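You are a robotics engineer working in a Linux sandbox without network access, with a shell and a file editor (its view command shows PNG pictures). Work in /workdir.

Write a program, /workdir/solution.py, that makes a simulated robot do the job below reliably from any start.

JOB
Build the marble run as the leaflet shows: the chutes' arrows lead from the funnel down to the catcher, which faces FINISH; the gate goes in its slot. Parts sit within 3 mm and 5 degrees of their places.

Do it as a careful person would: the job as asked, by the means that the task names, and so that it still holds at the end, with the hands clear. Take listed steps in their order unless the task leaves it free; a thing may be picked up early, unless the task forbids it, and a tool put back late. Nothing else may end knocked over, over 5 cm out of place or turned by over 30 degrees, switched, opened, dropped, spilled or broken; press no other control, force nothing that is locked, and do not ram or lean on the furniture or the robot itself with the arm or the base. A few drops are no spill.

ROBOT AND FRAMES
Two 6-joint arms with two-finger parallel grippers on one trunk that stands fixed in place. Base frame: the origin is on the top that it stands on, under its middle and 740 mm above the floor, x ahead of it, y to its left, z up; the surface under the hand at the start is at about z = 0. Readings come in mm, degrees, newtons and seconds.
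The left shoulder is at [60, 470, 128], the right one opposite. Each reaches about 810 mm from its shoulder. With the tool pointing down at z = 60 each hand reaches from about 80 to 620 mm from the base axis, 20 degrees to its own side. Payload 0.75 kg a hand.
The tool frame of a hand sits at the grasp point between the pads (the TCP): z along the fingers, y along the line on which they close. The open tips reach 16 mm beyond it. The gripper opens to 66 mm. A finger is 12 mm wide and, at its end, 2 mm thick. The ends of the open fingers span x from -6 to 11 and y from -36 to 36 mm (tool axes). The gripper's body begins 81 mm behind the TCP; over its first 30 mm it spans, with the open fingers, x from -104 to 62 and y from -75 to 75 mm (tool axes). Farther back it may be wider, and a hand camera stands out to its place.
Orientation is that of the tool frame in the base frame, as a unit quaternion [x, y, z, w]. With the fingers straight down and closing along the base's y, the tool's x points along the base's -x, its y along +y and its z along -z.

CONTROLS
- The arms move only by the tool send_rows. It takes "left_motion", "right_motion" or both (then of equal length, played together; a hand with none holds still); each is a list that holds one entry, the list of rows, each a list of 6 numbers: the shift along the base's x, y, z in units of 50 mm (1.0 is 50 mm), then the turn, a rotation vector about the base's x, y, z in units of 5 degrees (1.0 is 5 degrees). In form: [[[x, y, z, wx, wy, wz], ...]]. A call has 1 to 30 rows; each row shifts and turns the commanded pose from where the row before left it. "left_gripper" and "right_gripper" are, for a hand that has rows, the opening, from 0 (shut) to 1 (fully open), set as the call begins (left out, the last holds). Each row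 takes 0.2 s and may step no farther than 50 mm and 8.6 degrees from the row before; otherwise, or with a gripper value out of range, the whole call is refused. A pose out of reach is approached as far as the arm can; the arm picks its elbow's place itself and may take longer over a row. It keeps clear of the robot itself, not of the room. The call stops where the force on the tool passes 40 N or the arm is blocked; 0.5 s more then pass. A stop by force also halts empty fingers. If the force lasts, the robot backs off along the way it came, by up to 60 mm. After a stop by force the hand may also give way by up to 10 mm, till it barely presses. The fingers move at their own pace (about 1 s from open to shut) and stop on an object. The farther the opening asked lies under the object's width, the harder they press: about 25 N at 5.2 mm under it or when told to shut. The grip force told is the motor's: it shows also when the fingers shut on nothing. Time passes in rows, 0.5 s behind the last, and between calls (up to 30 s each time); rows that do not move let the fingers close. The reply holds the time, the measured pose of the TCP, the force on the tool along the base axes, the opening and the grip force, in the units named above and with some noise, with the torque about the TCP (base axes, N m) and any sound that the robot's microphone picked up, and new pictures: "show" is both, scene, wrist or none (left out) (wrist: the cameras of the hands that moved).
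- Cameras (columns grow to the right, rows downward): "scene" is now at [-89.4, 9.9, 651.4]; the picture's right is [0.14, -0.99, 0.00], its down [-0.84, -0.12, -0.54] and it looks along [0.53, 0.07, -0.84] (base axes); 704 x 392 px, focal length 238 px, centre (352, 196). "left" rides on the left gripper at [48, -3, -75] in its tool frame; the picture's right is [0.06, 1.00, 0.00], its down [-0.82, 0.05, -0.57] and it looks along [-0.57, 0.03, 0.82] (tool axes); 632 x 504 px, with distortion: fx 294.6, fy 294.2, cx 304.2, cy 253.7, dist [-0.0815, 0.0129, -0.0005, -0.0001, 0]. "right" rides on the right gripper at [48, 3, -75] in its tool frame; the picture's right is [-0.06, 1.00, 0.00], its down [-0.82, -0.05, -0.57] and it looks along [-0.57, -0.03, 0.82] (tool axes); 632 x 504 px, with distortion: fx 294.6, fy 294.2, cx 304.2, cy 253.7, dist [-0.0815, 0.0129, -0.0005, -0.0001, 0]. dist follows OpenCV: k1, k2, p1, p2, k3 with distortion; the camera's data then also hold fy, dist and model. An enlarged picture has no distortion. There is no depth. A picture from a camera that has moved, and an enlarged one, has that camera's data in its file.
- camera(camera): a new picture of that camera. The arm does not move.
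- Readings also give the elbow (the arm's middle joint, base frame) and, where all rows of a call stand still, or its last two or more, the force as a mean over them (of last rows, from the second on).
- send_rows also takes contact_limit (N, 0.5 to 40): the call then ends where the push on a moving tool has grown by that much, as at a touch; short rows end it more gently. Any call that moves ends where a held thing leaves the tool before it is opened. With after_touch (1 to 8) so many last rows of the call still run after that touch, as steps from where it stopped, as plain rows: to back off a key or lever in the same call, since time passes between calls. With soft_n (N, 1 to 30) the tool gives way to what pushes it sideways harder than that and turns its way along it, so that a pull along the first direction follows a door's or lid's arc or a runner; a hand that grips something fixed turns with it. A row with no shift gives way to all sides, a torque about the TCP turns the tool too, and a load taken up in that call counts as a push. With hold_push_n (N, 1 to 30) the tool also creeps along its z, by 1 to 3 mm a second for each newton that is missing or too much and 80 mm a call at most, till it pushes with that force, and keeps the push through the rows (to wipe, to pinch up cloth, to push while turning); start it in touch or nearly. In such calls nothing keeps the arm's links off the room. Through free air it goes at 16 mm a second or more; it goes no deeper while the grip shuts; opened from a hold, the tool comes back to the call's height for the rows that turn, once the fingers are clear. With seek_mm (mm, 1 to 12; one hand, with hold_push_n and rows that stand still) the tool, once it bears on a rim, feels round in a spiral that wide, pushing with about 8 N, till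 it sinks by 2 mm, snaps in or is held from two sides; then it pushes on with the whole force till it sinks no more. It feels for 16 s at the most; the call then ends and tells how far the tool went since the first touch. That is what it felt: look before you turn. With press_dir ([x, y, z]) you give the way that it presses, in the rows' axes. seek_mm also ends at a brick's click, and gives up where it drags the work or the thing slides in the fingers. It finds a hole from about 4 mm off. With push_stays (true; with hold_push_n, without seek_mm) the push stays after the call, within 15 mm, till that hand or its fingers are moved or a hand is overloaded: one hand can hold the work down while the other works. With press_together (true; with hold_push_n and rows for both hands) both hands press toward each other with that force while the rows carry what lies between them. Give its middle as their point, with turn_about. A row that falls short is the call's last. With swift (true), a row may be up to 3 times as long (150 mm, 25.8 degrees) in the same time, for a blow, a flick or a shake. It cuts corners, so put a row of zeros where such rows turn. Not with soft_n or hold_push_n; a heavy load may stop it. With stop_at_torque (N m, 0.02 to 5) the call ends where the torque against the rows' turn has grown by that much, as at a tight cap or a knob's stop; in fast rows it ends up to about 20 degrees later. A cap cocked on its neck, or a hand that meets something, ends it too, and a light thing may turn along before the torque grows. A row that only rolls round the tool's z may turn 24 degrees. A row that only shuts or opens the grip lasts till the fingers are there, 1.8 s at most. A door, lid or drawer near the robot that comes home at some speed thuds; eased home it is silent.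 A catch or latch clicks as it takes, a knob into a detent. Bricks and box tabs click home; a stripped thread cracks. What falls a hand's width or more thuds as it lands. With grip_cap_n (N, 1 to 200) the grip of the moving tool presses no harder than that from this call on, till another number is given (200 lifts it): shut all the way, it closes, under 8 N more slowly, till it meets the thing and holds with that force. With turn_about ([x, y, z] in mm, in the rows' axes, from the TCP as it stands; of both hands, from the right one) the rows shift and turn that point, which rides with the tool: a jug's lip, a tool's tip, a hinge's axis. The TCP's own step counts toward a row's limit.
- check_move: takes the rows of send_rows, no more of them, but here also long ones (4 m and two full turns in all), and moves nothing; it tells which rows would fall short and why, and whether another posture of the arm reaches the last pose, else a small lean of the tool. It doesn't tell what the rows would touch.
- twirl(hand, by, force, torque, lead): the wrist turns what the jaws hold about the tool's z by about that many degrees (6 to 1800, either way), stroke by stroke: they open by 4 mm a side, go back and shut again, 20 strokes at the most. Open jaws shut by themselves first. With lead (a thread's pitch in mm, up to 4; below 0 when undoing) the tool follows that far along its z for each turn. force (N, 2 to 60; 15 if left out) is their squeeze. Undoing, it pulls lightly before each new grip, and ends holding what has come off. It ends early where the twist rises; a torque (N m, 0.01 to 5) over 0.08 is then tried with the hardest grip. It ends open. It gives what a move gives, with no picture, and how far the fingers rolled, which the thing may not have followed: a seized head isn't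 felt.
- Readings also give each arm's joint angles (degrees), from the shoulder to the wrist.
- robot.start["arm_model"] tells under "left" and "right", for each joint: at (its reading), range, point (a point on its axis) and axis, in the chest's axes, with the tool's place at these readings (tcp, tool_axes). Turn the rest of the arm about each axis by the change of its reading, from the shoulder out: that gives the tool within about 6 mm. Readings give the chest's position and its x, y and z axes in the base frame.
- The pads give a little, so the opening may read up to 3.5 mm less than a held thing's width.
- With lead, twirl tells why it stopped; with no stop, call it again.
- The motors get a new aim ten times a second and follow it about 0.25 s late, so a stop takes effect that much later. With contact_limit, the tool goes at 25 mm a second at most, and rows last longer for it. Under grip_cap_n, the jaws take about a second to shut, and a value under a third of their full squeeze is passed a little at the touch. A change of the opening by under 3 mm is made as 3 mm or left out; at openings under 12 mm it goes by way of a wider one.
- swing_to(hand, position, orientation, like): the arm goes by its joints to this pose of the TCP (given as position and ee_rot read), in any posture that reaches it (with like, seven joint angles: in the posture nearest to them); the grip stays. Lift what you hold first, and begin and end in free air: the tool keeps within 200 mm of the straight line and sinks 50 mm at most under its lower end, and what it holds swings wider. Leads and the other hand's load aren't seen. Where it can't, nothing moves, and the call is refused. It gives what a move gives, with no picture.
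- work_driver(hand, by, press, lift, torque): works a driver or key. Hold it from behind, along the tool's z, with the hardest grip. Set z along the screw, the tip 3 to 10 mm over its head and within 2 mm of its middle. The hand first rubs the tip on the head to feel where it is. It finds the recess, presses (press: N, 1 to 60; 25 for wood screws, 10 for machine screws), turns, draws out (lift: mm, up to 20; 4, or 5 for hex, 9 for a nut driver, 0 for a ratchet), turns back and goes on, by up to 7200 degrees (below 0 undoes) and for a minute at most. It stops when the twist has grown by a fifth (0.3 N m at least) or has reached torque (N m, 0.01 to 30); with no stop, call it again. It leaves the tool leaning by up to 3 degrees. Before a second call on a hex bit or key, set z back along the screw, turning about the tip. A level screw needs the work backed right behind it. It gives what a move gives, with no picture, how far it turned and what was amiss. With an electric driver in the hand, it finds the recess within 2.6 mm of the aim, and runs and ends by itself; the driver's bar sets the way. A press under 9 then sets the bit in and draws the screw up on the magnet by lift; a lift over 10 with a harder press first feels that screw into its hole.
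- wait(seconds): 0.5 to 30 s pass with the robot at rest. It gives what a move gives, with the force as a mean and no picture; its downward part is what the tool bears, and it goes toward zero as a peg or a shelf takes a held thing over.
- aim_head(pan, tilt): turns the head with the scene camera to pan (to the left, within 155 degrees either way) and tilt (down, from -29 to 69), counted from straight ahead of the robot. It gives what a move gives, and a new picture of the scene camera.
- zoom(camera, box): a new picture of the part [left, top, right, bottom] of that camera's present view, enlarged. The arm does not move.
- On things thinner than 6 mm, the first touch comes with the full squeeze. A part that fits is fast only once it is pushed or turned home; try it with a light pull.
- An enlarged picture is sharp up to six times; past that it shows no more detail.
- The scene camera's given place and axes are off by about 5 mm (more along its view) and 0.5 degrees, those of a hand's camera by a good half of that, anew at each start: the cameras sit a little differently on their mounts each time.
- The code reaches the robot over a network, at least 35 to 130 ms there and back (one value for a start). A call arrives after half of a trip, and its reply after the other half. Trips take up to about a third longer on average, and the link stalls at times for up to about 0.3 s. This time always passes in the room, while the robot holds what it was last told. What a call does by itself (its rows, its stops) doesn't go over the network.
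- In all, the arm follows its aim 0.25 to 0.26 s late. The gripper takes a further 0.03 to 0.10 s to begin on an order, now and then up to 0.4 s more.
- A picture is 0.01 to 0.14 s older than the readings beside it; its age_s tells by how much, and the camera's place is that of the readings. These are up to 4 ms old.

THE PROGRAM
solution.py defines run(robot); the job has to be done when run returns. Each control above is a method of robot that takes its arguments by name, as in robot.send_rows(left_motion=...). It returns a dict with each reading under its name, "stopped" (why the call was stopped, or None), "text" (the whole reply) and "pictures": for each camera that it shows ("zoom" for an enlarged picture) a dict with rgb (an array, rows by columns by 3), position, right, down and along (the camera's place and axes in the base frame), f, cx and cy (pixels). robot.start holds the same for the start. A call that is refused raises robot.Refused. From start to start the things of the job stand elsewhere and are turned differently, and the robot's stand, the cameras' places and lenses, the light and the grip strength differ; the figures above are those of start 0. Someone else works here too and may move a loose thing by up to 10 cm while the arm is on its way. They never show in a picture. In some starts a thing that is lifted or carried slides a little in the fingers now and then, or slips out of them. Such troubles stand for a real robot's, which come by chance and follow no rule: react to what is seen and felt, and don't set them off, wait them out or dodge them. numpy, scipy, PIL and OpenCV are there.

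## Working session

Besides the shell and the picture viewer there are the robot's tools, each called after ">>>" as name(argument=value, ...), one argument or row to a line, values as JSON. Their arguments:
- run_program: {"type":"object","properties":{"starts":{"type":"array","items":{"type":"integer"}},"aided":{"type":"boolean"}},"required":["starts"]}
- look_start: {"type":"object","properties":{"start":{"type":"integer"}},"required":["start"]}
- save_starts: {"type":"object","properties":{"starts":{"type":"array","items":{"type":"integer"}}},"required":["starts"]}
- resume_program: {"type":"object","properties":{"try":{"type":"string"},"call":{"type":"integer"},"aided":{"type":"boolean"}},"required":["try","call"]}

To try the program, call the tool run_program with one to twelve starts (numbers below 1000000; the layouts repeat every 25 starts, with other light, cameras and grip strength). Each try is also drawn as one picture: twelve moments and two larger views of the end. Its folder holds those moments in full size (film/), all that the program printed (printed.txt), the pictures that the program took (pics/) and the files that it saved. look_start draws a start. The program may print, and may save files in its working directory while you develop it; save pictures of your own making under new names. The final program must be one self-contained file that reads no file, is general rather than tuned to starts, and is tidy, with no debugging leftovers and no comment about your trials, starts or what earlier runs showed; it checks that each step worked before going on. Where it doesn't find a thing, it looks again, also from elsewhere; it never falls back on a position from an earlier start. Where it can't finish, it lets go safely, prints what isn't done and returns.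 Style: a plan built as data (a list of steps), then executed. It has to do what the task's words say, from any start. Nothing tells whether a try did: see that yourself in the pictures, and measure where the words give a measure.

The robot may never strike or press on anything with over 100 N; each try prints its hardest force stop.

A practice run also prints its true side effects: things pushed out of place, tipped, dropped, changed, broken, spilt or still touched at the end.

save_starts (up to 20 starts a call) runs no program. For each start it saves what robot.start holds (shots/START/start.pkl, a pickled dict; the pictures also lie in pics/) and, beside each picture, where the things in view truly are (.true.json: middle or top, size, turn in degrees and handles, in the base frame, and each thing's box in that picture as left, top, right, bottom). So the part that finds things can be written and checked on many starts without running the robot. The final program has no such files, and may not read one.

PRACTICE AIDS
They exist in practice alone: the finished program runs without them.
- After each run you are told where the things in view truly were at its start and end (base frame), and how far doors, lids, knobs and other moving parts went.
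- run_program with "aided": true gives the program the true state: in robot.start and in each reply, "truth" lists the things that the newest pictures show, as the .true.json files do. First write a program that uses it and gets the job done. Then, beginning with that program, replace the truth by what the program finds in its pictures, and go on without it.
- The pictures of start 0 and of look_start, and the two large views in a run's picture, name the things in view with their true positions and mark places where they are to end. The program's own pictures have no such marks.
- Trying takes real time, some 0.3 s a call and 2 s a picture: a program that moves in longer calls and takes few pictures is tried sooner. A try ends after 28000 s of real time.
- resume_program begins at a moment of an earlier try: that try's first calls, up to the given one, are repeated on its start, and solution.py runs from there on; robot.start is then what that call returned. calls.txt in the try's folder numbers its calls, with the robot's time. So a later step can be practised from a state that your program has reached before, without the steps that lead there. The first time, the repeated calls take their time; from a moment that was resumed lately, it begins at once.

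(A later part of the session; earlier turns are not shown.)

View /workdir/runs/029_start312/film.png

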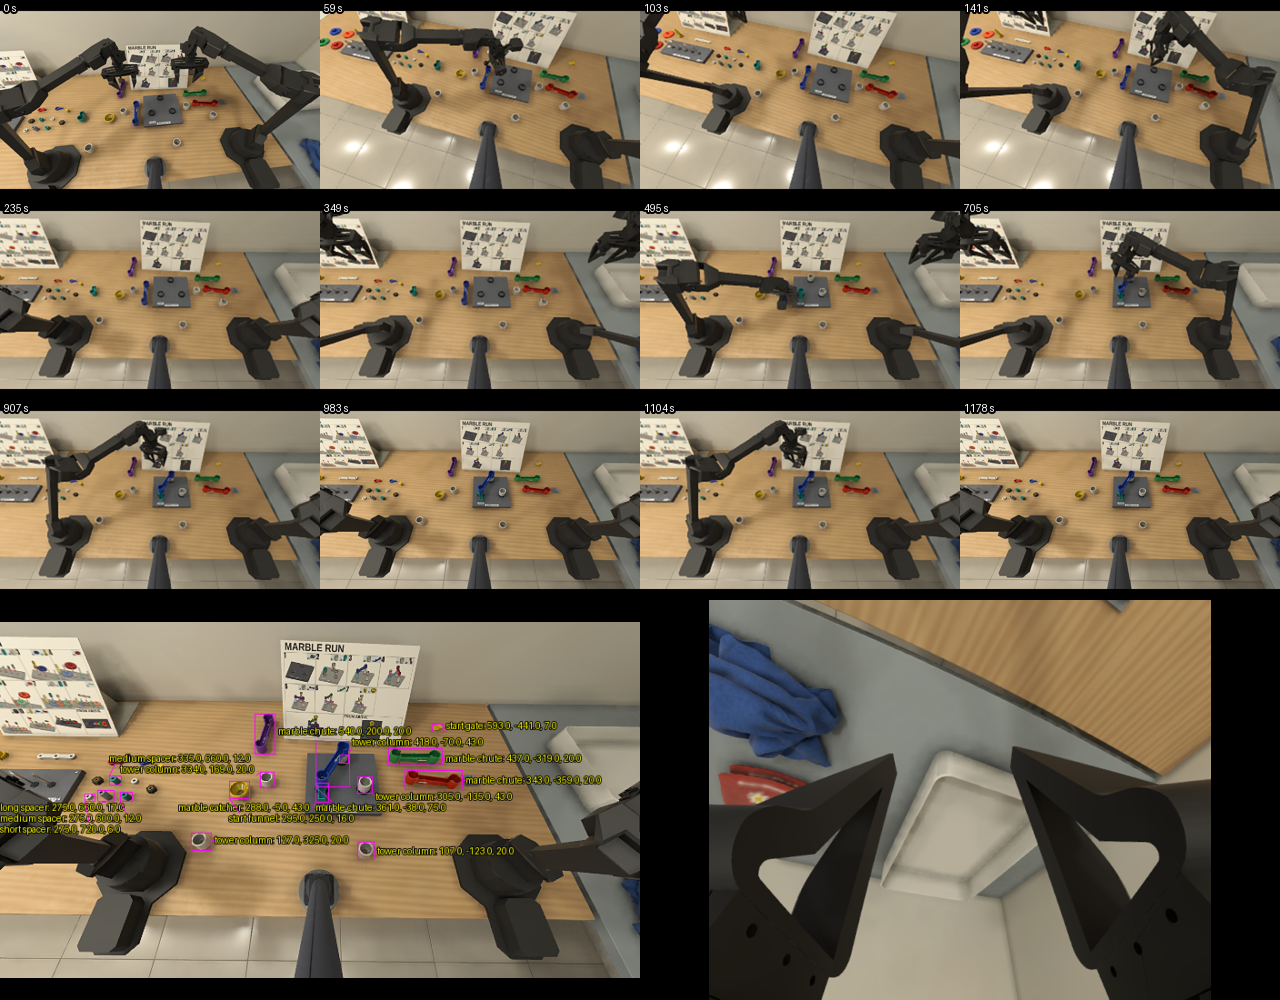

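```bash
cd /workdir && cat src/e_arm.py && cat devlog.py
```

```text
# ---------------------------------------------------------------- an arm

class Trouble(Exception):
    """Something did not go as planned."""


class Overload(Trouble):
    """A move was stopped by the force on the hand."""


FRICTION = np.array([0.12, 0.78, 0.4, 0.1, 0.18, 0.18])
ERROR_SPREAD = np.r_[2, 1, 1, 2.5, 2.5, 2.5, 4, 4, 7, 0.3, 0.3, 0.3, 10, 10, 2, 0.3, 0.3]


def give(q):
    """By how much the aim has to lead the joints at angles q: for their sag, and for their friction."""
    elbow, wrist, T = chain(np.zeros(3), np.r_[0, q[1:]])
    levers = np.diff([0, elbow[0], wrist[0], T[0, 3]]) / 100
    sag = np.array([0, 0.96 - levers @ [0.365, 0.465, 0.1], -0.56, 0, 0.08 - 0.14 * levers[2], 0])
    return sag, FRICTION + [0, 0.17 * levers[0], 0, 0, 0, 0]


class Arm:
    """One arm. Joint angles are those of the readings; tool and camera poses are true ones, in the world.

    The joints are soft and stick, so the aim leads them; a Kalman filter keeps track of the aim and of the sag.
    The readings are off by joint offsets and by the mounts, which sights of the board give.
    """

    def __init__(self, robot, side):
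        self.robot, self.side = robot, side
        self.shoulder = np.array(robot.start["arm_model"][side]["point"][1]) + robot.start["chest position"]
        self.park = np.array([np.sign(self.shoulder[1]) * 60, -30, 100, 0, 100, 0])
        self.read(robot.start)
        self.mount = inv(self.told) @ View(robot.start["pictures"][side]).told
        self.sights, self.gain, self.picture = [], np.ones(3), None
        self.held = self.grip = self.hold = None
        self.keep_out, self.caution = make_keep_out(), 0.0
        self.adopt(np.zeros(17))
        self.lose_aim(shifted(self.told, 8 * UP))

    def read(self, reply):
        self.told = pose(reply[self.side + "_position"], Rotation.from_quat(reply[self.side + "_ee_rot"]).as_matrix())
        self.q = solve_joints(self.shoulder, self.told)
        if self.q is None:
            mirror = -np.sign(self.shoulder[1])
            self.q = np.delete(reply[self.side + "_joint angles"], 2) * [mirror, 1, 1, mirror, 1, mirror]
        self.gap = reply[self.side + "_finger_gap"]
        self.force = np.array(reply.get(self.side + "_mean force", reply[self.side + "_contact_force"]))

    def lose_aim(self, likeliest_aim):
        self.aim, self.lead, self.sag = likeliest_aim, np.zeros(6), np.zeros(6)
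        self.doubt = np.diag(np.square([4, 4, 8, 1, 1, 0.7, 0.05, 0.3, 0.2, 0.1, 0.15, 0.1]))

    def adopt(self, errors, lens=None):
        """errors: of the joints (6), the camera's mount (6) and the base (5); lens: the camera in the fingers' frame."""
        mount = self.mount @ twist(errors[6:12])
        self.errors, self.lens = errors, mount if lens is None else lens
        self.base, self.flange = twist(np.r_[errors[12:], 0]), mount @ inv(self.lens)
        self.from_world, self.from_tool = inv(self.base), inv(self.flange)

    def tool_at(self, q):
        return self.base @ chain(self.shoulder, q + self.errors[:6])[2] @ self.flange

    @property
    def tool(self):
        return self.tool_at(self.q)

    def joints_for(self, T, margin=0.0):
        q = solve_joints(self.shoulder, self.from_world @ T @ self.from_tool)
        if q is None:
            return None
        q -= self.errors[:6]
        return q if (JOINT_LOW + margin < q).all() and (q < JOINT_HIGH - margin).all() else None

    def balls(self, q, gap):
        """The fingers, and the hand's body with the forearm, as balls in the world."""
        elbow, wrist, _ = chain(self.shoulder, q)
        forearm = [(*(wrist + t * (elbow - wrist)), 38) for t in (0.2, 0.4, 0.6)]
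        fingers, body = (placed(self.tool_at(q), balls) for balls in hand_balls(round(gap)))
        return fingers, np.vstack([body, forearm])

    def leeway(self, q, gap):
        """How far the hand is from where the robot does not let it go."""
        balls = placed(chain(self.shoulder, q)[2], np.vstack(hand_balls(round(gap))))
        return self.keep_out.clearance(balls) - self.caution

    def look(self, part=None):
        """The view of the hand's camera, with a close-up of the given or the held part where that is small."""
        if self.picture is None:
            self.send([], show="wrist")
        view = View(self.picture, self.gain)
        view.T = self.tool @ self.lens
        view.blockers = [(make_fingers(round(self.gap + 4 * bool(self.held))), self.tool)]
        part = Part(self.held.kind, self.tool @ self.hold) if self.held else part
        if part and part.kind.radius < 25:
            corner = np.clip(view.pixels(part.middle[None])[0] - view.size / 4, 0, view.size / 2).astype(int)
            box = np.r_[corner, corner + view.size // 2].tolist()
            view.near = View(self.robot.zoom(camera=self.side, box=box)["pictures"]["zoom"], self.gain)
            view.near.T, view.near.blockers = view.T @ inv(view.told) @ view.near.told, view.blockers
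        return view

    def learn_errors(self, view, believed, fit):
        """Take in one more sight: a thing that stands at the believed pose was fitted in the view."""
        information = np.linalg.inv(np.linalg.inv(fit.information + 1e-4 * np.eye(6)) + np.diag([0.2] * 3 + [0.01] * 3))
        values, vectors = np.linalg.eigh(information)
        sight = self.q, inv(view.T) @ fit.T, inv(believed), (vectors * np.sqrt(values)).T
        self.sights.append(sight)

        def residuals(e):
            base, mount = twist(np.r_[e[12:], 0]), self.mount @ twist(e[6:12])
            return np.concatenate([W @ untwist(back @ base @ chain(self.shoulder, q + e[:6])[2] @ mount @ seen)
                                   for q, seen, back, W in self.sights] + [e / ERROR_SPREAD])

        self.adopt(least_squares(residuals, self.errors, loss="soft_l1", f_scale=2, max_nfev=10).x)

    def aim_for(self, q, lead):
        return chain(self.shoulder, q + give(q)[0] + self.sag + lead)[2]

    def learn_sag(self, start, ways):
        """Update the aim and the sag from where the joints rest that were last sent the given ways."""
        aimed = solve_joints(self.shoulder, self.aim)
        nudged = [solve_joints(self.shoulder, stepped(self.aim, 0.01 * e)) for e in np.eye(6)]
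        if any(q is None for q in [aimed, *nudged]):
            return
        sag, friction = give(self.q)
        surprise = aimed - self.q - sag - self.sag - ways * friction
        used = (ways != 0) & ((abs(self.q - start) > 0.08) | (ways * surprise > 0.12))
        self.doubt[6:, 6:] += np.diag(0.015 * FRICTION)
        H = np.c_[-(np.array(nudged) - aimed).T / 0.01, np.eye(6)][used]
        gain = self.doubt @ H.T @ np.linalg.inv(H @ self.doubt @ H.T + 0.15**2 * np.eye(len(H)))
        change = gain @ surprise[used]
        self.doubt -= gain @ H @ self.doubt
        self.aim, self.sag = stepped(self.aim, change[:6]), self.sag + change[6:]
        aimed = solve_joints(self.shoulder, self.aim)
        if aimed is not None:
            self.lead = aimed - self.q - sag - self.sag

    def send(self, aims, rest=1, opening=None, show="none"):
        """Play the aims as rows, and then so many rows of rest."""
        rows = []
        for aim in aims:
            d = difference(aim, self.aim)
            n = int(max(np.linalg.norm(d[:3]) / 49, np.linalg.norm(d[3:]) / 8.4)) + 1
            rows += [(d / n / [50, 50, 50, 5, 5, 5]).tolist()] * n
            self.aim = aim
        rows += [[0.0] * 6] * rest
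        options = {} if opening is None else {self.side + "_gripper": float(np.clip(opening / 66, 0, 1))}
        while rows:
            options[self.side + "_motion"], rows = [rows[:30]], rows[30:]
            try:
                reply = self.robot.send_rows(show="none" if rows else show, **options)
                self.read(reply)
                self.picture = reply["pictures"].get(self.side)
                why = reply["stopped"] or next((reply[key] for key in reply if "out of reach" in key), None)
            except self.robot.Refused as refusal:
                why = str(refusal)
            if why:
                self.lose_aim(shifted(self.told, 4 * UP))
                self.caution += 4 * ("robot's body" in why)
                raise (Overload if "force" in why else Trouble)(f"the {self.side} arm was stopped: {why}")

    def follow(self, path, pace=44.0, free=True, **options):
        """Go through the joint waypoints, at most pace mm a row, and ease into the last."""
        start, here, ways, lead, aims = self.q, self.q, np.zeros(6), self.lead, []
        for k, goal in enumerate(path):
            length = max(abs(goal - here) @ [8, 8, 7, 0, 0, 0] / 1.4, abs(goal - here).max() * 5, 1e-3)
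            marks = list(np.linspace(0, 1, int(length / pace) + 2)[1:])
            if k == len(path) - 1:
                marks[-1:-1] = [1 - left / length for left in (14, 4, 1) if 1.5 * left < length * marks[0]]
            moving = abs(goal - here) > 0.03
            ways = np.where(moving, np.sign(goal - here), ways)
            lead = np.where(moving, ways * give(goal)[1], lead)
            aims += [self.aim_for(here + t * (goal - here), lead) for t in marks]
            here = goal
        self.lead = lead
        self.send(aims, **options)
        if free:
            if self.falls_short(here):
                self.send([], **options)
            if self.falls_short(here):
                self.relax()
                self.lose_aim(self.aim)
                raise Trouble(f"the {self.side} arm is held up")
            self.learn_sag(start, ways)

    def falls_short(self, goal):
        return np.linalg.norm((self.tool_at(goal) - self.tool)[:3, 3]) > 17 + 3 * np.sqrt(self.doubt[:3, :3].trace())

    def relax(self, **options):
        self.lead = np.zeros(6)
        self.send([self.aim_for(self.q, self.lead)], **options)

    def reach(self, *poses, **options):
        """Go through tool poses that lie close together."""
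        path = [self.joints_for(T) for T in poses]
        if any(q is None for q in path) or abs(np.diff([self.q] + path, axis=0)).max() > 60:
            raise Trouble(f"the {self.side} hand cannot get there")
        self.follow(path, **options)

    def rise(self, height, **options):
        """Go straight up, as far as the arm can."""
        for share in (1, 0.7, 0.4):
            if self.joints_for(shifted(self.tool, share * height * UP)) is not None:
                return self.reach(shifted(self.tool, share * height * UP), pace=14, **options)

    def press(self, *poses, **options):
        """Go slowly through poses of which the last lies beyond a touch, and then stop pressing."""
        with suppress(Overload):
            self.reach(*poses, pace=4, free=False)
        self.relax(**options)

    def set_fingers(self, opening, **options):
        self.send([], rest=3, opening=opening, **options)
        if opening > 0 and abs(self.gap - opening) > 3:
            self.send([], rest=5, opening=opening, **options)

    def holds(self):
        """Whether the fingers' gap allows that they hold the part; a pinched wall is too thin to tell by it."""
        return self.held is not None and self.gap > 0.6 * self.grip.width - 2.5


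# ======== development logging (not part of the final program)
import pickle as _pk, time as _time, traceback as _tb
np.set_printoptions(precision=1, suppress=True, linewidth=250)
_D = dict(sights=[], pics={}, fits=[], looks=[], scenes=[], states=[]); _S = dict(n=0, t=_time.time(), clock=0, pic=0, npic=0, mov=0)
_F = open('log.txt', 'w')
def _p(*a): print(f"[{_S['n']:3d} {_S['clock']:4.0f}s]", *a, file=_F, flush=True)
class _Robot:
    def __init__(s, r): s._r = r; s.start = r.start; s.Refused = r.Refused
    def __getattr__(s, k):
        f = getattr(s._r, k)
        def g(**kw):
            t = _time.time(); r = f(**kw); _S['n'] += 1; _S['clock'] = r.get('clock', _S['clock']); _S['last'] = r
            _S['pic' if r['pictures'] else 'mov'] += _time.time() - t; _S['npic'] += bool(r['pictures'])
            for key in r['pictures']: _D['pics'].setdefault(key, []).append(_S['n']); r['pictures'][key]['n'] = _S['n']
            if r.get('stopped') or any('out of reach' in x for x in r): _p('  STOP', r.get('stopped'), [(x, r[x]) for x in r if 'out of reach' in x])
            snd = [l for l in r['text'].split('\n') if 'sound' in l or 'hear' in l or 'microph' in l]
            if snd: _p('  SOUND', snd)
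            return r
        return g
def _wrap(cls, name, after=None, before=None):
    f = getattr(cls, name)
    def g(s, *a, **k):
        if before: before(s, *a, **k)
        t = _time.process_time(); r = f(s, *a, **k)
        if after: after(s, r, _time.process_time() - t, *a, **k)
        return r
    setattr(cls, name, g)
_locate = locate
def locate(view, shape, guess, spread, blockers=(), expected=True):
    fit = _locate(view, shape, guess, spread, blockers, expected); colour = shape.colour
    if hasattr(view, 'hand'):
        P, D = outline(view, shape, fit.T, blockers)
        _D['fits'].append(dict(n=view.hand[0], colour=colour, match=fit.match, count=fit.count, guess=guess, T=fit.T, cam=view.T, uv=(view.pixels(moved(fit.T, P)) - view.centre).astype(np.float32)))
        _p('      fit', colour, f'{fit.match:.2f}', fit.count, untwist(inv(guess) @ fit.T))
    return fit
_sight = sight
_vi = View.__init__
def _view(s, picture, *a): _vi(s, picture, *a); s.n = picture.get('n', 0)
View.__init__ = _view
def _lk(arm, v, t, *a):
    for x in (v, v.near): x.hand = x.n, arm.side, round(arm.gap + 4 * bool(arm.held)), arm.tool
_wrap(Arm, 'look', _lk)
_wrap(Kind, '__post_init__', lambda k, r, t: setattr(k.shape, 'name', k.name))
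def sight(view, kind, guesses, blockers=()):
    fit = _sight(view, kind, guesses, blockers); _S['sight'] = fit
    _S.setdefault('loose', []).append(fit.match)
    _p('    LOW sight' if fit.match < 0.7 and not _S.get('in') else '      fit sight', kind.name, f'{fit.match:.2f} n {fit.count}', '' if hasattr(view, 'hand') else 'scene')
    if hasattr(view, 'hand'): _D['sights'].append(dict(hand=view.hand, cam=view.T, gain=view.gain, kind=kind.name, guesses=guesses, blockers=[(getattr(s, 'name', None), T) for s, T in blockers], T=fit.T, match=fit.match, count=fit.count))
    return fit
def _parts(ps): return ' '.join(f"{p.kind.name.split()[0]}({p.middle[0]:.0f},{p.middle[1]:.0f},{p.middle[2]:.0f}{'' if p.T[2,2]>.95 else ' t%.0f'%angle(p.T[:3,2],UP)})" for p in ps)
def _surv(s, r, t):
    b = s.bench; _p('survey', f'{t:.0f}s', 'board', untwist(b.board)[[0, 1, 5]], 'leaflet', None if b.leaflet is None else untwist(b.leaflet)[[0, 1, 5]], 'wall', round(b.wall), 'done', len(s.done), 'missing', s.missing(), '|', _parts(b.loose()))
    _D['scenes'].append((_S['n'], b.view.T, b.board, b.leaflet, b.top, b.wall, [(p.kind.name, p.T, p.seated) for p in b.parts]))
_wrap(Builder, 'survey', _surv)
_wrap(Bench, 'find', lambda s, r, t, view, kind, *a: hasattr(view, 'hand') and _p('  hand search', kind.name, f'{t:.0f}s', _parts(r)))
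_wrap(Builder, 'calibrate', lambda s, r, t, arm: _p('calibrated', arm.side, len(arm.sights), arm.errors, 'lens', untwist(inv(arm.mount) @ arm.lens)[:3]))
def _mv(s, m, t, step):
    lean = lambda st: angle(-(st.T @ m.grip.T)[:3, 2], UP)
    _p('MOVE', _parts([m.part]), '->', f'{step.sockets}{step.storey}' if m.final else f'STAGE {untwist(m.put.T)[[0,1]]} t{angle(m.put.T[:3,2],UP):.0f}', m.arm.side, f'cost {m.cost:.1f} ({m.take.cost:.1f},{m.put.cost:.1f}) lean {lean(m.take):.0f},{lean(m.put):.0f} plan {t:.0f}s')
    _D['states'].append(dict(n=_S['n'], done=[PLAN.index(x) for x in s.done], parts=[(p.kind.name, p.T, p.seated) for p in s.bench.parts], board=s.bench.board, base=s.bench.base,
        arms=[{k: copy.deepcopy(v) for k, v in a.__dict__.items() if k not in ('robot', 'picture', 'held', 'grip', 'keep_out')} for a in s.arms]))
_wrap(Builder, 'next_move', _mv)
def _hd(arm): return untwist(arm.hold @ arm.grip.T)
_wrap(Builder, 'take', lambda s, r, t, m: _p('   taken gap', m.arm.gap, 'hold', _hd(m.arm)) if r else _p('  REPLAN'))
def _sh(s, r, t, arm, view):
    d = untwist(inv(_S['hold']) @ arm.hold)
    if np.linalg.norm(d[:3]) > 3 or np.linalg.norm(d[3:]) > 5: _p('  SLID', d, 'gap', arm.gap)
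_wrap(Builder, 'sight_held', _sh, lambda s, arm, view: _S.update(hold=arm.hold))
_wrap(Builder, 'sight_place', lambda s, r, t, *a: _S.update(place=r))
def _off(T): return untwist(inv(_S['place']) @ T)
_wrap(Builder, 'line_up', lambda s, r, t, m, step, aside: _p('   lined up', _off(m.arm.tool @ m.arm.hold), 'hold', _hd(m.arm), 'place-belief', difference(_S['place'], m.put.T)[:3]))
_wrap(Arm, 'reach', lambda arm, r, t, *poses, **k: k.get('free') is False and _p('   pressed', difference(arm.tool, poses[-1])[:3], 'F', arm.force))
_wrap(Builder, 'press_home', lambda s, r, t, m, *a: _p('   home' if r else '  NOT HOME', _off(m.arm.tool @ m.arm.hold)))
_wrap(Builder, 'seat', lambda s, r, t, m, step: _p('   seated' if step in s.done else '  NOT SEATED', _off(_S['sight'].T), f"{_S['sight'].match:.2f}"))
def _sl(s, r, t, view, part, *a, **k):
    m = sorted(_S['loose']); _S['in'] = False
    if m[-1] < 0.7 or len(m) > 1 and m[-1] - m[-2] < 0.08: _p('    LOW loose', part.kind.name, np.round(np.array(m) * 100))
_wrap(Builder, 'sight_loose', _sl, lambda *a, **k: _S.update({'loose': [], 'in': True}))
_D['joints'] = []
_wrap(Arm, 'learn_sag', None, lambda a, start, ways: _D['joints'].append((a.side, _S['n'], start, a.q, solve_joints(a.shoulder, a.aim), ways, give(a.q)[0] + a.sag, give(a.q)[1], a.held is not None)))
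def _tr(s, *a): Exception.__init__(s, *a); _p('  TROUBLE', *a)
Trouble.__init__ = _tr
_run = run
def run(robot):
    try: _run(_Robot(robot))
    except Exception: _tb.print_exc(file=_F); print(_tb.format_exc()[-300:])
    _p('end; real', round(_time.time() - _S['t']), 'cpu', round(_time.process_time()), 'picture calls', _S['npic'], round(_S['pic']), 'other calls', round(_S['mov']))
    _pk.dump(_D, open('log.pkl', 'wb'))
_wrap(Arm, 'falls_short', lambda a, r, t, goal: r and _p('  SHORT', goal - a.q, (a.tool_at(goal) - a.tool)[:3, 3], 'F', a.force, _S['last']['text'][:0]))
```

```bash
cd /workdir && cat src/g_build.py
```

```text
# ---------------------------------------------------------------- the job

@dataclass(frozen=True)
class Step:
    """A part, its storey, and its socket or the sockets that it runs from and to.

    In mm: rise is its height over the storey's floor and entry how deep it goes in; it has to be within play of
    its place before it is lowered, and to end no more than slack above it.
    """
    kind: str
    storey: int
    sockets: str
    rise: float = 0.0
    entry: float = SPIGOT
    play: float = 0.8
    slack: float = 1.7

    def goal(self):
        """The part's pose in the board's frame. What stands on one socket faces FINISH, at the board's -x edge."""
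        ends = np.array([SOCKETS[name] for name in self.sockets])
        yaw = heading(ends[-1] - ends[0]) if len(ends) > 1 else 180
        return pose((*ends.mean(0), SOCKET_TOP - SPIGOT + STOREY * self.storey + self.rise), rot("z", yaw))

    def perches(self):
        """Where the part may be left on the marble run: at its place or, if it goes in a slot, lying by it."""
        lying = [pose((x, 0, self.entry + 7), rot("y", tilt)) @ pose((0, 0, -26))
                 for x in range(-30, 31, 12) for tilt in (90, -90)]
        return [self.goal() @ T for T in [np.eye(4)] + lying * bool(self.rise)]

    def __str__(self):
        return f"{self.kind} on {' to '.join(self.sockets)}, storey {self.storey}"


# Socket A is the one by FINISH, B the one beside it, and C the far one.
PLAN = [
    Step("catcher", 0, "A"), Step("column", 0, "B"), Step("column", 0, "C"),
    Step("blue chute", 1, "CA"), Step("column", 1, "B"),
    Step("red chute", 2, "BC"), Step("column", 2, "A"),
    Step("purple chute", 3, "AB"), Step("column", 3, "C"),
    Step("green chute", 4, "CA"),
    Step("gate", 4, "CA", rise=SLOT_FLOOR, entry=12.0, play=0.5, slack=2.2), Step("funnel", 5, "C"),
]


def supports(step):
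    """The steps whose parts this step's part stands on."""
    earlier = [other for other in PLAN[:PLAN.index(step)] if not other.rise]
    return {[other for other in earlier if socket in other.sockets][-1] for socket in step.sockets if step.storey}


class Builder:
    def __init__(self, robot):
        self.robot, self.bench = robot, Bench(make_kinds())
        self.arms = [Arm(robot, side) for side in ("left", "right")]
        self.planner, self.done, self.board_seen = Planner(self.bench, self.arms), {}, None

    def pending(self):
        return [step for step in PLAN if step not in self.done]

    # ---- getting about

    def travel(self, arm, goal, **options):
        """Take an arm to a posture, with the other arm out of its way."""
        for other in self.arms:
            if other is not arm and other.q[0] * other.park[0] < -200:
                other.follow(self.planner.path(other, other.park * [0, 1, 1, 1, 1, 1]))
        arm.follow(self.planner.path(arm, goal), **options)

    def park(self):
        """Swing both arms out of the scene camera's view."""
        for arm in self.arms:
            if abs(arm.q - arm.park).max() > 4 and self.bench.board is None:
                arm.follow([np.r_[arm.q[0], arm.park[1:5], arm.q[5]], arm.park])
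            elif abs(arm.q - arm.park).max() > 4:
                arm.follow(self.planner.path(arm, arm.park))

    # ---- taking stock

    def scene(self, pan, tilt):
        """A sharp picture of the whole view of the scene camera, put together from enlarged tiles."""
        height, width = self.robot.aim_head(pan=pan, tilt=tilt)["pictures"]["scene"]["rgb"].shape[:2]
        w, h = width // 4, height // 4
        tiles = [[self.robot.zoom(camera="scene", box=[i * w, j * h, (i + 1) * w, (j + 1) * h])["pictures"]["zoom"]
                  for i in range(4)] for j in range(4)]
        view = View({**tiles[0][0], "rgb": np.vstack([np.hstack([tile["rgb"] for tile in row]) for row in tiles])})
        view.balance()
        return view

    def missing(self):
        """How many parts of each kind are neither built in nor known to lie where they can be got at."""
        names = [step.kind for step in self.pending()]
        counts = {name: names.count(name) - sum(part.of_use for part in self.bench.loose(name)) for name in names}
        return {name: count for name, count in counts.items() if count > 0}

    def find_missing(self, view, doubted=()):
        for name, count in self.missing().items():
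            places = [self.bench.board @ T for step in self.pending() for T in step.perches()
                      if step.kind == name and self.done and supports(step) <= set(self.done)]
            self.bench.find(view, self.bench.kinds[name], count, places, doubted)

    def check_built(self, view):
        """Strike out the steps whose parts are seen to be gone."""
        for step in reversed(PLAN):
            part = self.done.get(step)
            if part and not any(step in supports(other) for other in self.done):
                fit = sight(view, part.kind, [(part.T, (2, 2, 2, 1, 1, 2))], self.bench.others(part))
                if fit.count > 40 and fit.match < 0.35:
                    self.bench.parts.remove(self.done.pop(step))

    def survey(self):
        """Take stock anew with the scene camera. Parts that it cannot see are taken to be where they last were."""
        bench = self.bench
        self.park()
        for pan, tilt in ((0, 60), (-15, 52), (15, 66)):
            bench.view = self.scene(pan, tilt)
            if bench.find_board(bench.view):
                break
        else:
            raise Trouble("the board is not to be seen")
        if bench.leaflet is None:
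            bench.find_surroundings(bench.view)
        before, bench.parts = bench.loose(), list(self.done.values())
        self.check_built(bench.view)
        self.find_missing(bench.view, bench.vacated)
        for part in before:
            if part.kind.name in self.missing() and part.apart_from(bench.parts):
                bench.parts.append(part)
        bench.find_clutter(bench.view)

    def look_about(self):
        """Search with the hands' cameras, where a part was last and where the scene camera does not see."""
        bench = self.bench
        lost = [(*part.middle[:2], PLATE + 12) for part in bench.vacated if part.kind.name in self.missing()]
        places, looks = np.vstack([*lost[-1:], bench.unseen_places()]), 0
        while self.missing() and len(places) and looks < 30:
            target, places = places[0], places[1:]
            options = [(arm, q) for arm in self.arms for q in self.planner.viewpoints(arm, target, 6)[:1]]
            if options:
                arm, q = min(options, key=lambda option: awkwardness(option[1]))
                self.travel(arm, q, opening=66, show="wrist")
                view, looks = arm.look(), looks + 1
                self.find_missing(view)
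                central = np.linalg.norm(view.pixels(places) - view.centre, axis=1) < 0.7 * view.f[0]
                close = np.linalg.norm(places - view.T[:3, 3], axis=1) < 340
                places = places[~(central & close & view.sees(places, bench.fixtures() + bench.others()))]

    def calibrate(self, arm):
        """Learn, from sights of the board and of the fingers, where the hand truly is for given readings."""
        bench, spread = self.bench, np.array([22, 22, 8, 3, 3, 3])
        for q in self.planner.varied_viewpoints(arm, bench.board[:3, 3] + (PLATE + 1) * UP, 7):
            self.travel(arm, q, opening=66, show="wrist")
            view = arm.look()
            if not arm.sights:
                view.balance()
                arm.gain = view.gain
            fit = Fit(bench.board)
            for shrink in (1, 0.5, 0.25):
                if fit.match < 0.8:
                    closer = locate(view, bench.board_shape, fit.T, shrink * spread / (1 + len(arm.sights)), bench.others())
                    fit = max(fit, closer, key=lambda f: f.match)
            if fit.match > 0.6:
                arm.learn_errors(view, bench.board, fit)
        if len(arm.sights) < 4:
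            raise Trouble(f"the {arm.side} camera does not find the board")
        for opening, spread in ((66, 1.5), (36, 1)):
            if opening < 66:
                arm.set_fingers(opening, show="wrist")
            view = arm.look()
            view.blockers = []
            fit = locate(view, make_fingers(round(arm.gap, 1)), arm.tool, spread * np.array([1, 1, 1, 0.1, 0.1, 0.1]))
            if fit.match > 0.6:
                arm.adopt(arm.errors, inv(fit.T) @ view.T)

    # ---- close looks

    def sight_loose(self, view, part, T, first):
        """The pose of a loose part near T, or None. It also settles which way a chute's arrow points."""
        spreads = [loosely(T, 5, 1.5, 0.5, 3), loosely(T, 8, 4, 4, 8)] if first else [loosely(T, 1.5, 1.5, 0.5, 1.5)]
        ways = [T, T @ pose(R=rot("z", 180))] if "chute" in part.kind.name else [T]
        fits = [sight(view.near, part.kind, [(way, spread) for spread in spreads], self.bench.others(part))
                for way in ways]
        fit = fits[-1] if fits[-1].match > fits[0].match + 0.02 else fits[0]
        return fit.T if fit.match > 0.5 else None

    def sight_held(self, arm, view):
        """See how the part sits in the fingers now."""
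        if not arm.holds():
            raise Trouble(f"the {arm.held.kind.name} is not in the fingers")
        square, last = arm.tool @ arm.grip.squared(arm.hold), arm.tool @ arm.hold
        R = np.square(arm.hold[:3, :3].T)
        guesses = [(T, np.sqrt(np.r_[R @ np.square(shift), R @ np.square(turn)])) for T, shift, turn in (
            (square, (1, 0.4, 1), (0.5, 1.5, 0.5)), (last, (2, 1, 2), (3, 3, 3)),
            (shifted(square, -8 * UP), (6, 1, 6), (3, 8, 3)), (shifted(last, -12 * UP), (9, 2, 9), (8, 16, 8)))]
        fit = sight(view.near, arm.held.kind, guesses)
        if fit.match < 0.5:
            raise Trouble(f"the {arm.held.kind.name} sits askew in the fingers")
        arm.hold = inv(arm.tool) @ fit.T
        return fit.T

    def sight_place(self, view, move, step, T):
        """The place for a move's part, which is now at pose T, as this view and the last ones show the marble run."""
        bench, part, below = self.bench, move.part, [self.done[other] for other in supports(step)]
        blockers = [(part.kind.shape, T)] + [(other.kind.shape, other.T) for other in bench.loose() if other is not part]
        for spread in np.outer((1, 3), (1.5, 1.5, 1.5, 0.3, 0.3, 0.3)):
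            fit = locate(view, bench.structure(), self.board_seen, spread, blockers)
            if fit.match > 0.6 or fit.count < 15:
                if below:
                    fit = refine(view.near, bench.structure(below), fit.T, fit.T, (0.5, 0.5, 0.3, 0.1, 0.1, 0.2),
                                 bench.others(part, *below) + blockers[:1], (2, 2) if view.near is view else (4, 3, 2))
                self.board_seen = fit.T
                return fit.T @ inv(bench.board) @ move.put.T
        raise Trouble("the marble run is not as it was")

    # ---- handling

    def take(self, move):
        """Pick a part up; tells False where it lies otherwise than the move was planned for."""
        arm, part, grip, T, skew = move.arm, move.part, move.grip, move.take.T, move.take.skew
        self.travel(arm, move.take.hover, opening=skew.opening(grip), show="wrist")
        for turn in itertools.count():
            view = arm.look(part)
            T = self.sight_loose(view, part, T, first=not turn)
            if T is None:
                self.bench.forget(part)
                if turn or not self.bench.find(view, part.kind, 1):
                    raise Trouble(f"the {part.kind.name} is not where it was")
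                return False
            part.T, tool = T, skew.tool(T, grip)
            if np.linalg.norm(difference(T, move.take.T)) > (25 if turn else 14):
                if turn:
                    arm.rise(HOVER)
                return False
            if turn and np.linalg.norm(difference(arm.tool, tool)[:3]) < 1.8 + 0.4 * turn:
                break
            if turn == 8:
                raise Trouble(f"the {arm.side} hand does not get to the {part.kind.name}")
            heights = (0,) if turn else (HOVER - 12, 0)
            arm.reach(*[shifted(tool, height * UP) for height in heights], pace=12, show="wrist")
        arm.set_fingers(0)
        arm.held, arm.grip, arm.hold = part, grip, grip.squared(inv(arm.tool) @ T)
        arm.rise(HOVER - 6)
        if not arm.holds():
            raise Trouble(f"the {part.kind.name} is not in the fingers")
        return True

    def let_go(self, arm, **options):
        arm.held.T, arm.held = arm.tool @ arm.hold, None
        arm.set_fingers(arm.grip.opening)
        arm.rise(HOVER - 6, **options)

    def has_room(self, arm, tool):
        q = arm.joints_for(tool)
        return q is not None and self.planner.crowding(arm, q, arm.gap, self.bench.obstacles(without=arm.held)) < np.inf

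    def set_down(self, arm, stance):
        """Put the held part on the top: as planned or, where it has slid too far for that, as it hangs."""
        self.travel(arm, stance.hover, show="wrist")
        try:
            self.sight_held(arm, arm.look())
        except Trouble:
            if not arm.holds():
                raise
        tool = stance.T @ inv(arm.hold)
        if not self.has_room(arm, tool):
            tool = arm.tool_at(stance.q)
            tool = shifted(tool, UP * max(-moved(tool @ arm.hold, arm.held.kind.shape.corners())[:, 2].min(), 2))
        arm.reach(shifted(tool, 14 * UP), pace=12)
        arm.press(shifted(tool, -3 * UP))
        self.let_go(arm)

    def line_up(self, move, step, aside):
        """Bring the held part just over its place, or so far aside of it; returns the tool's pose to seat it."""
        arm, kind = move.arm, move.part.kind
        for turn in range(9):
            view = arm.look()
            T = self.sight_held(arm, view)
            place = self.sight_place(view, move, step, T) @ pose((aside, 0, 0))
            tool, miss = place @ inv(arm.hold), moved(T, kind.feet) - moved(place, kind.feet)
            if np.linalg.norm(miss[:, :2], axis=1).max() < step.play + 0.1 * turn and miss[:, 2].max() < step.entry + 9:
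                break
            if not self.has_room(arm, tool):
                raise Trouble(f"the {kind.name} has slid too far in the fingers")
            heights = (step.entry + 18, step.entry + 5) if miss[:, 2].min() > step.entry + 22 else (step.entry + 4.5,)
            arm.reach(*[shifted(tool, height * UP) for height in heights], pace=10, show="wrist")
        return tool

    def press_home(self, move, step, tool):
        """Lower the held part into its place, harder if it sticks on the way, and tell whether it may be let go."""
        arm, feet = move.arm, move.part.kind.feet
        for heights, slack in (((step.entry - 3, -5), step.slack), ((-14,), 0.4 * step.entry)):
            arm.press(*[shifted(tool, height * UP) for height in heights], show="wrist")
            view = arm.look()
            T = self.sight_held(arm, view)
            place = self.sight_place(view, move, step, T)
            miss, tool = moved(T, feet) - moved(place, feet), place @ inv(arm.hold)
            if np.linalg.norm(miss[:, :2], axis=1).max() > 3.5 or miss[:, 2].min() > step.entry - 2:
                break
            if miss[:, 2].max() < slack:
                return True
        arm.reach(shifted(arm.tool, (step.entry + 8) * UP), pace=8, show="wrist")
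        return False

    def seat(self, move, step):
        """Put the held part in its place, let go, and see that it stays there."""
        arm, part, self.board_seen = move.arm, move.part, self.bench.board
        self.travel(arm, move.put.hover, show="wrist")
        if not any(self.press_home(move, step, self.line_up(move, step, aside)) for aside in (0, 1.2, -1.2, 2.4, -2.4)):
            raise Trouble(f"the {step.kind} does not go in")
        self.let_go(arm, show="wrist")
        view = arm.look(part)
        place = self.sight_place(view, move, step, part.T)
        guesses = [(place, (0.7, 0.7, 1.5, 1, 1, 1)), (place, (3, 3, 4, 5, 5, 5))]
        fit = sight(view.near, part.kind, guesses, self.bench.others(part))
        if fit.match < 0.5:
            self.bench.parts.remove(part)
            raise Trouble(f"the {step.kind} has not stayed in its place")
        off = untwist(inv(place) @ fit.T)
        if np.linalg.norm(off[:2]) < 2.2 and off[2] < step.slack + 0.5 and np.linalg.norm(off[3:]) < 3.5:
            part.T, part.seated, self.done[step] = move.put.T, True, part
        else:
            part.T = fit.T

    # ---- carrying the plan out

    def next_move(self, step):
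        """The move that best furthers a step: of its part, or else of a part that is in the way."""
        bench = self.bench
        parts = bench.loose(step.kind)
        goals = [bench.board @ other.goal() for other in self.pending() if other.kind == step.kind]

        def strain(part, T):
            shoulder = min((arm.shoulder for arm in self.arms), key=lambda p: np.linalg.norm(p - part.middle))
            return np.linalg.norm((T[:3, 3] - shoulder)[:2]) ** 3

        def total_strain(part):
            rest = [other for other in parts if other is not part]
            return min(sum(map(strain, (part, *order), goals)) for order in itertools.permutations(rest))

        best = None
        for part in sorted(parts, key=lambda part: (not bench.over_board(part.middle, 10), total_strain(part))):
            move = self.planner.move(part, goals[0])
            if move and (best is None or move.cost < best.cost - 5):
                best = move
            if best and (best.cost < 6 or bench.over_board(best.part.middle, 10)):
                break
        near = [other for other in bench.loose() if other not in parts and (bench.over_board(other.middle, 10) or any(
            np.linalg.norm(other.middle - part.middle) < other.kind.radius + part.kind.radius + 30 for part in parts))]
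        for other in near:
            best = best or self.planner.aside(other)
        if best is None:
            for part in parts:
                part.of_use = False
            raise Trouble(f"there is no {step.kind} within reach")
        return best

    def advance(self, step):
        """Make one move towards a step."""
        move = self.next_move(step)
        stance = move.take
        try:
            if self.take(move):
                stance = move.put
                if move.final:
                    self.seat(move, step)
                else:
                    self.set_down(move.arm, move.put)
        except Trouble:
            self.planner.failures.append((move.arm, stance.T @ move.grip.T))
            raise

    def free_hands(self):
        """Set down what is still held, and draw the hands up from wherever they were stopped."""
        for arm in self.arms:
            if arm.held and not arm.holds():
                arm.held.T = arm.tool @ arm.hold
                self.bench.parts.remove(arm.held)
                self.bench.vacated.append(Part(arm.held.kind, shifted(arm.held.T, 100 * UP)))
                arm.held = None
            if arm.tool[2, 3] < 260 and abs(arm.q[1:5] - arm.park[1:5]).max() > 4:
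                arm.rise(30)
            if arm.held:
                move = self.planner.aside(arm.held, {(arm, arm.grip): Stance(arm.tool @ arm.hold, arm.q, arm.q, 0)})
                if move is None:
                    raise Trouble(f"there is no room to set the {arm.held.kind.name} down")
                self.set_down(arm, move.put)

    def take_stock(self):
        """Get to know where everything is, and where the hands truly are."""
        self.free_hands()
        self.survey()
        for arm in self.arms:
            if len(arm.sights) < 4:
                self.calibrate(arm)
        self.bench.base = pose(np.mean([arm.base[:3, 3] for arm in self.arms], axis=0))
        self.look_about()
        self.bench.vacated = []

    def build(self):
        """Work through the plan, and take stock at the start, after each trouble and at the end."""
        troubles, sure = 0, False
        for _ in range(5 * len(PLAN)):
            try:
                if not sure or not self.pending():
                    self.take_stock()
                    sure = True
                if not self.pending():
                    return
                self.advance(self.pending()[0])
            except Trouble as trouble:
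                print("Trouble:", trouble)
                troubles, sure = troubles + 1, False
                if troubles > 10:
                    return

    def finish(self):
        """Leave the hands empty and clear."""
        for _ in range(3):
            try:
                self.free_hands()
                return self.park()
            except Trouble as trouble:
                print("Trouble:", trouble)


def run(robot):
    builder = Builder(robot)
    builder.build()
    builder.finish()
    for step in builder.pending():
        print("Not done:", step)
    if not builder.pending():
        print("The marble run is built.")
```

```bash
cd /workdir && ls runs/029_start312 && ls runs/029_start312/pics | wc -l && sed -n 1,12p runs/029_start312/calls.txt | cut -c1-260 && cat state.py && nproc && uptime
```

```text
calls.txt
film
film.png
pics
printed.txt
solution.py
612
1 2.1 s send_rows
2 8.7 s send_rows
3 9.4 s send_rows
4 15.4 s send_rows
5 16.5 s aim_head
6 16.6 s zoom
7 16.6 s zoom
8 16.7 s zoom
9 16.8 s zoom
10 16.9 s zoom
11 16.9 s zoom
12 17.0 s zoom
from lib import *
from show import open_run
class R:
    def __init__(s,n): s.start=pickle.load(open(f'shots/{n}/start.pkl','rb'))
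def restore(start,k=-1,scene=None):
    run,D,files=open_run(start);S=D['states'][k];B=Builder(R(int(run.split('start')[1])%25));b=B.bench
    sc=[s for s in D['scenes'] if s[0]<=S['n']][-1] if scene is None else D['scenes'][scene]
    _,_,b.board,b.leaflet,b.top,b.wall,parts=sc;b.base=S['base']
    b.parts=[Part(b.kinds[n],T,s) for n,T,s in (S['parts'] if scene is None else parts)]
    for st in PLAN:
        for p in b.parts:
            if p.seated and p.kind.name==st.kind and np.linalg.norm((b.board@st.goal()-p.T)[:3,3])<2: B.done[st]=p
    for a,d in zip(B.arms,S['arms']): a.__dict__.update(d);a.q=a.park.astype(float)
    return B
2
 20:53:53 up 13:42,  0 users,  load average: 0.16, 0.41, 0.59
```

```bash
cd /workdir && cat show.py && ls runs/029_start312/pics | grep png | awk -F_ '{printf "%s:%s ", $1, $2}' | sed 's/.png//g' | fold -w 250
```

```text
"""show.py START n1 n2 ... : hand pictures of those calls with the fits drawn; env Z=zoom box half size"""
import sys,os,glob,json,pickle,numpy as np,cv2
from PIL import Image
def open_run(start):
    run=os.path.dirname(sorted(glob.glob(f'runs/*_start{start}/log.pkl'))[-1]) if not os.path.isdir(str(start)) else start
    D=pickle.load(open(run+'/log.pkl','rb'));files={}
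    for key,ns in D['pics'].items():
        ps=sorted((p for p in glob.glob(run+f'/pics/*_{key}.png') if not p.split('/')[-1].startswith('000')),key=lambda p:int(p.split('/')[-1].split('_')[0]))
        if len(ps)!=len(ns): print('mismatch',key,len(ps),len(ns))
        files.update(zip(ns,ps))
    return run,D,files
def one(n):
    p=files[n];j=json.load(open(p.replace('.png','.json')));im=np.array(Image.open(p).convert('RGB'))
    Z=int(os.environ.get('Z',0));k=int(os.environ.get('S',400))/(2*Z) if Z else 0.8
    fs=[f for f in D['fits'] if f['n']==n]
    g=float(os.environ.get('G',.8))
    im=cv2.resize((255*(im/255.)**g).astype(np.uint8),None,fx=k,fy=k,interpolation=cv2.INTER_CUBIC)
    c=np.array([j['cx'],j['cy']])-.5;mid=c
    best={}
    for f in fs:
        if f['match']>=best.get(f['colour'],dict(match=-1))['match']: best[f['colour']]=f
    for f in best.values():
        if f['colour'] and len(f['uv']): mid=(f['uv'].min(0)+f['uv'].max(0))/2+c
        if not os.environ.get('RAW'):
            for q in f['uv']+c: cv2.circle(im,tuple(int(x) for x in np.round((q+.5)*k-.5)),1,(255,0,255) if f['colour'] else (0,255,255),-1)
    if Z: im=cv2.getRectSubPix(im,(int(2*Z*k),)*2,tuple(map(float,mid*k)))
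    cv2.putText(im,str(n)+' '+' '.join(f"{f['match']:.2f}" for f in best.values()),(5,18),0,.6,(255,255,255),2);return im
if __name__=='__main__':
    run,D,files=open_run(sys.argv[1])
    ims=[one(int(a)) for a in sys.argv[2:]];cols=min(len(ims),int(os.environ.get('C',3)))
    h=max(i.shape[0] for i in ims);w=max(i.shape[1] for i in ims);M=np.zeros((h*((len(ims)+cols-1)//cols),w*cols,3),np.uint8)
    for k,i in enumerate(ims): M[k//cols*h:k//cols*h+i.shape[0],k%cols*w:k%cols*w+i.shape[1]]=i
    Image.fromarray(M).save('pics/m1.png')
000:left 000:right 000:scene 007:scene 008:zoom 009:zoom 010:zoom 011:zoom 012:zoom 013:zoom 014:zoom 015:zoom 016:zoom 017:zoom 018:zoom 019:zoom 020:zoom 021:zoom 022:zoom 023:zoom 024:scene 025:zoom 026:zoom 027:zoom 028:zoom 029:zoom 030:zoom 031
:zoom 032:zoom 033:zoom 034:zoom 035:zoom 036:zoom 037:zoom 038:zoom 039:zoom 040:zoom 041:scene 042:zoom 043:zoom 044:zoom 045:zoom 046:zoom 047:zoom 048:zoom 049:zoom 050:zoom 051:zoom 052:zoom 053:zoom 054:zoom 055:zoom 056:zoom 057:zoom 058:left 
060:left 062:left 063:left 069:left 070:left 071:left 073:left 077:right 079:right 080:right 082:right 085:right 086:right 088:right 089:right 092:left 098:scene 099:zoom 100:zoom 101:zoom 102:zoom 103:zoom 104:zoom 105:zoom 106:zoom 107:zoom 108:zoo
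m 109:zoom 110:zoom 111:zoom 112:zoom 113:zoom 114:zoom 115:left 120:scene 121:zoom 122:zoom 123:zoom 124:zoom 125:zoom 126:zoom 127:zoom 128:zoom 129:zoom 130:zoom 131:zoom 132:zoom 133:zoom 134:zoom 135:zoom 136:zoom 137:right 140:left 142:left 146
:right 149:right 150:right 152:left 155:right 157:left 158:left 159:left 164:left 165:left 166:left 168:left 171:left 174:right 175:right 177:right 178:right 181:right 182:right 185:right 187:right 188:right 189:right 192:right 194:right 196:right 19
8:right 201:left 202:left 206:left 207:left 208:left 210:left 212:left 217:right 221:scene 222:zoom 223:zoom 224:zoom 225:zoom 226:zoom 227:zoom 228:zoom 229:zoom 230:zoom 231:zoom 232:zoom 233:zoom 234:zoom 235:zoom 236:zoom 237:zoom 238:right 241:l
eft 242:left 246:right 249:left 252:right 253:right 256:right 257:right 259:right 261:right 262:right 268:scene 269:zoom 270:zoom 271:zoom 272:zoom 273:zoom 274:zoom 275:zoom 276:zoom 277:zoom 278:zoom 279:zoom 280:zoom 281:zoom 282:zoom 283:zoom 284
:zoom 286:left 287:left 292:scene 293:zoom 294:zoom 295:zoom 296:zoom 297:zoom 298:zoom 299:zoom 300:zoom 301:zoom 302:zoom 303:zoom 304:zoom 305:zoom 306:zoom 307:zoom 308:zoom 310:left 311:left 316:scene 317:zoom 318:zoom 319:zoom 320:zoom 321:zoom
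 322:zoom 323:zoom 324:zoom 325:zoom 326:zoom 327:zoom 328:zoom 329:zoom 330:zoom 331:zoom 332:zoom 334:left 335:left 340:scene 341:zoom 342:zoom 343:zoom 344:zoom 345:zoom 346:zoom 347:zoom 348:zoom 349:zoom 350:zoom 351:zoom 352:zoom 353:zoom 354:z
oom 355:zoom 356:zoom 358:left 359:left 364:scene 365:zoom 366:zoom 367:zoom 368:zoom 369:zoom 370:zoom 371:zoom 372:zoom 373:zoom 374:zoom 375:zoom 376:zoom 377:zoom 378:zoom 379:zoom 380:zoom 382:left 383:left 388:scene 389:zoom 390:zoom 391:zoom 3
92:zoom 393:zoom 394:zoom 395:zoom 396:zoom 397:zoom 398:zoom 399:zoom 400:zoom 401:zoom 402:zoom 403:zoom 404:zoom 406:left 407:left 412:scene 413:zoom 414:zoom 415:zoom 416:zoom 417:zoom 418:zoom 419:zoom 420:zoom 421:zoom 422:zoom 423:zoom 424:zoo
m 425:zoom 426:zoom 427:zoom 428:zoom 430:left 431:left 
```

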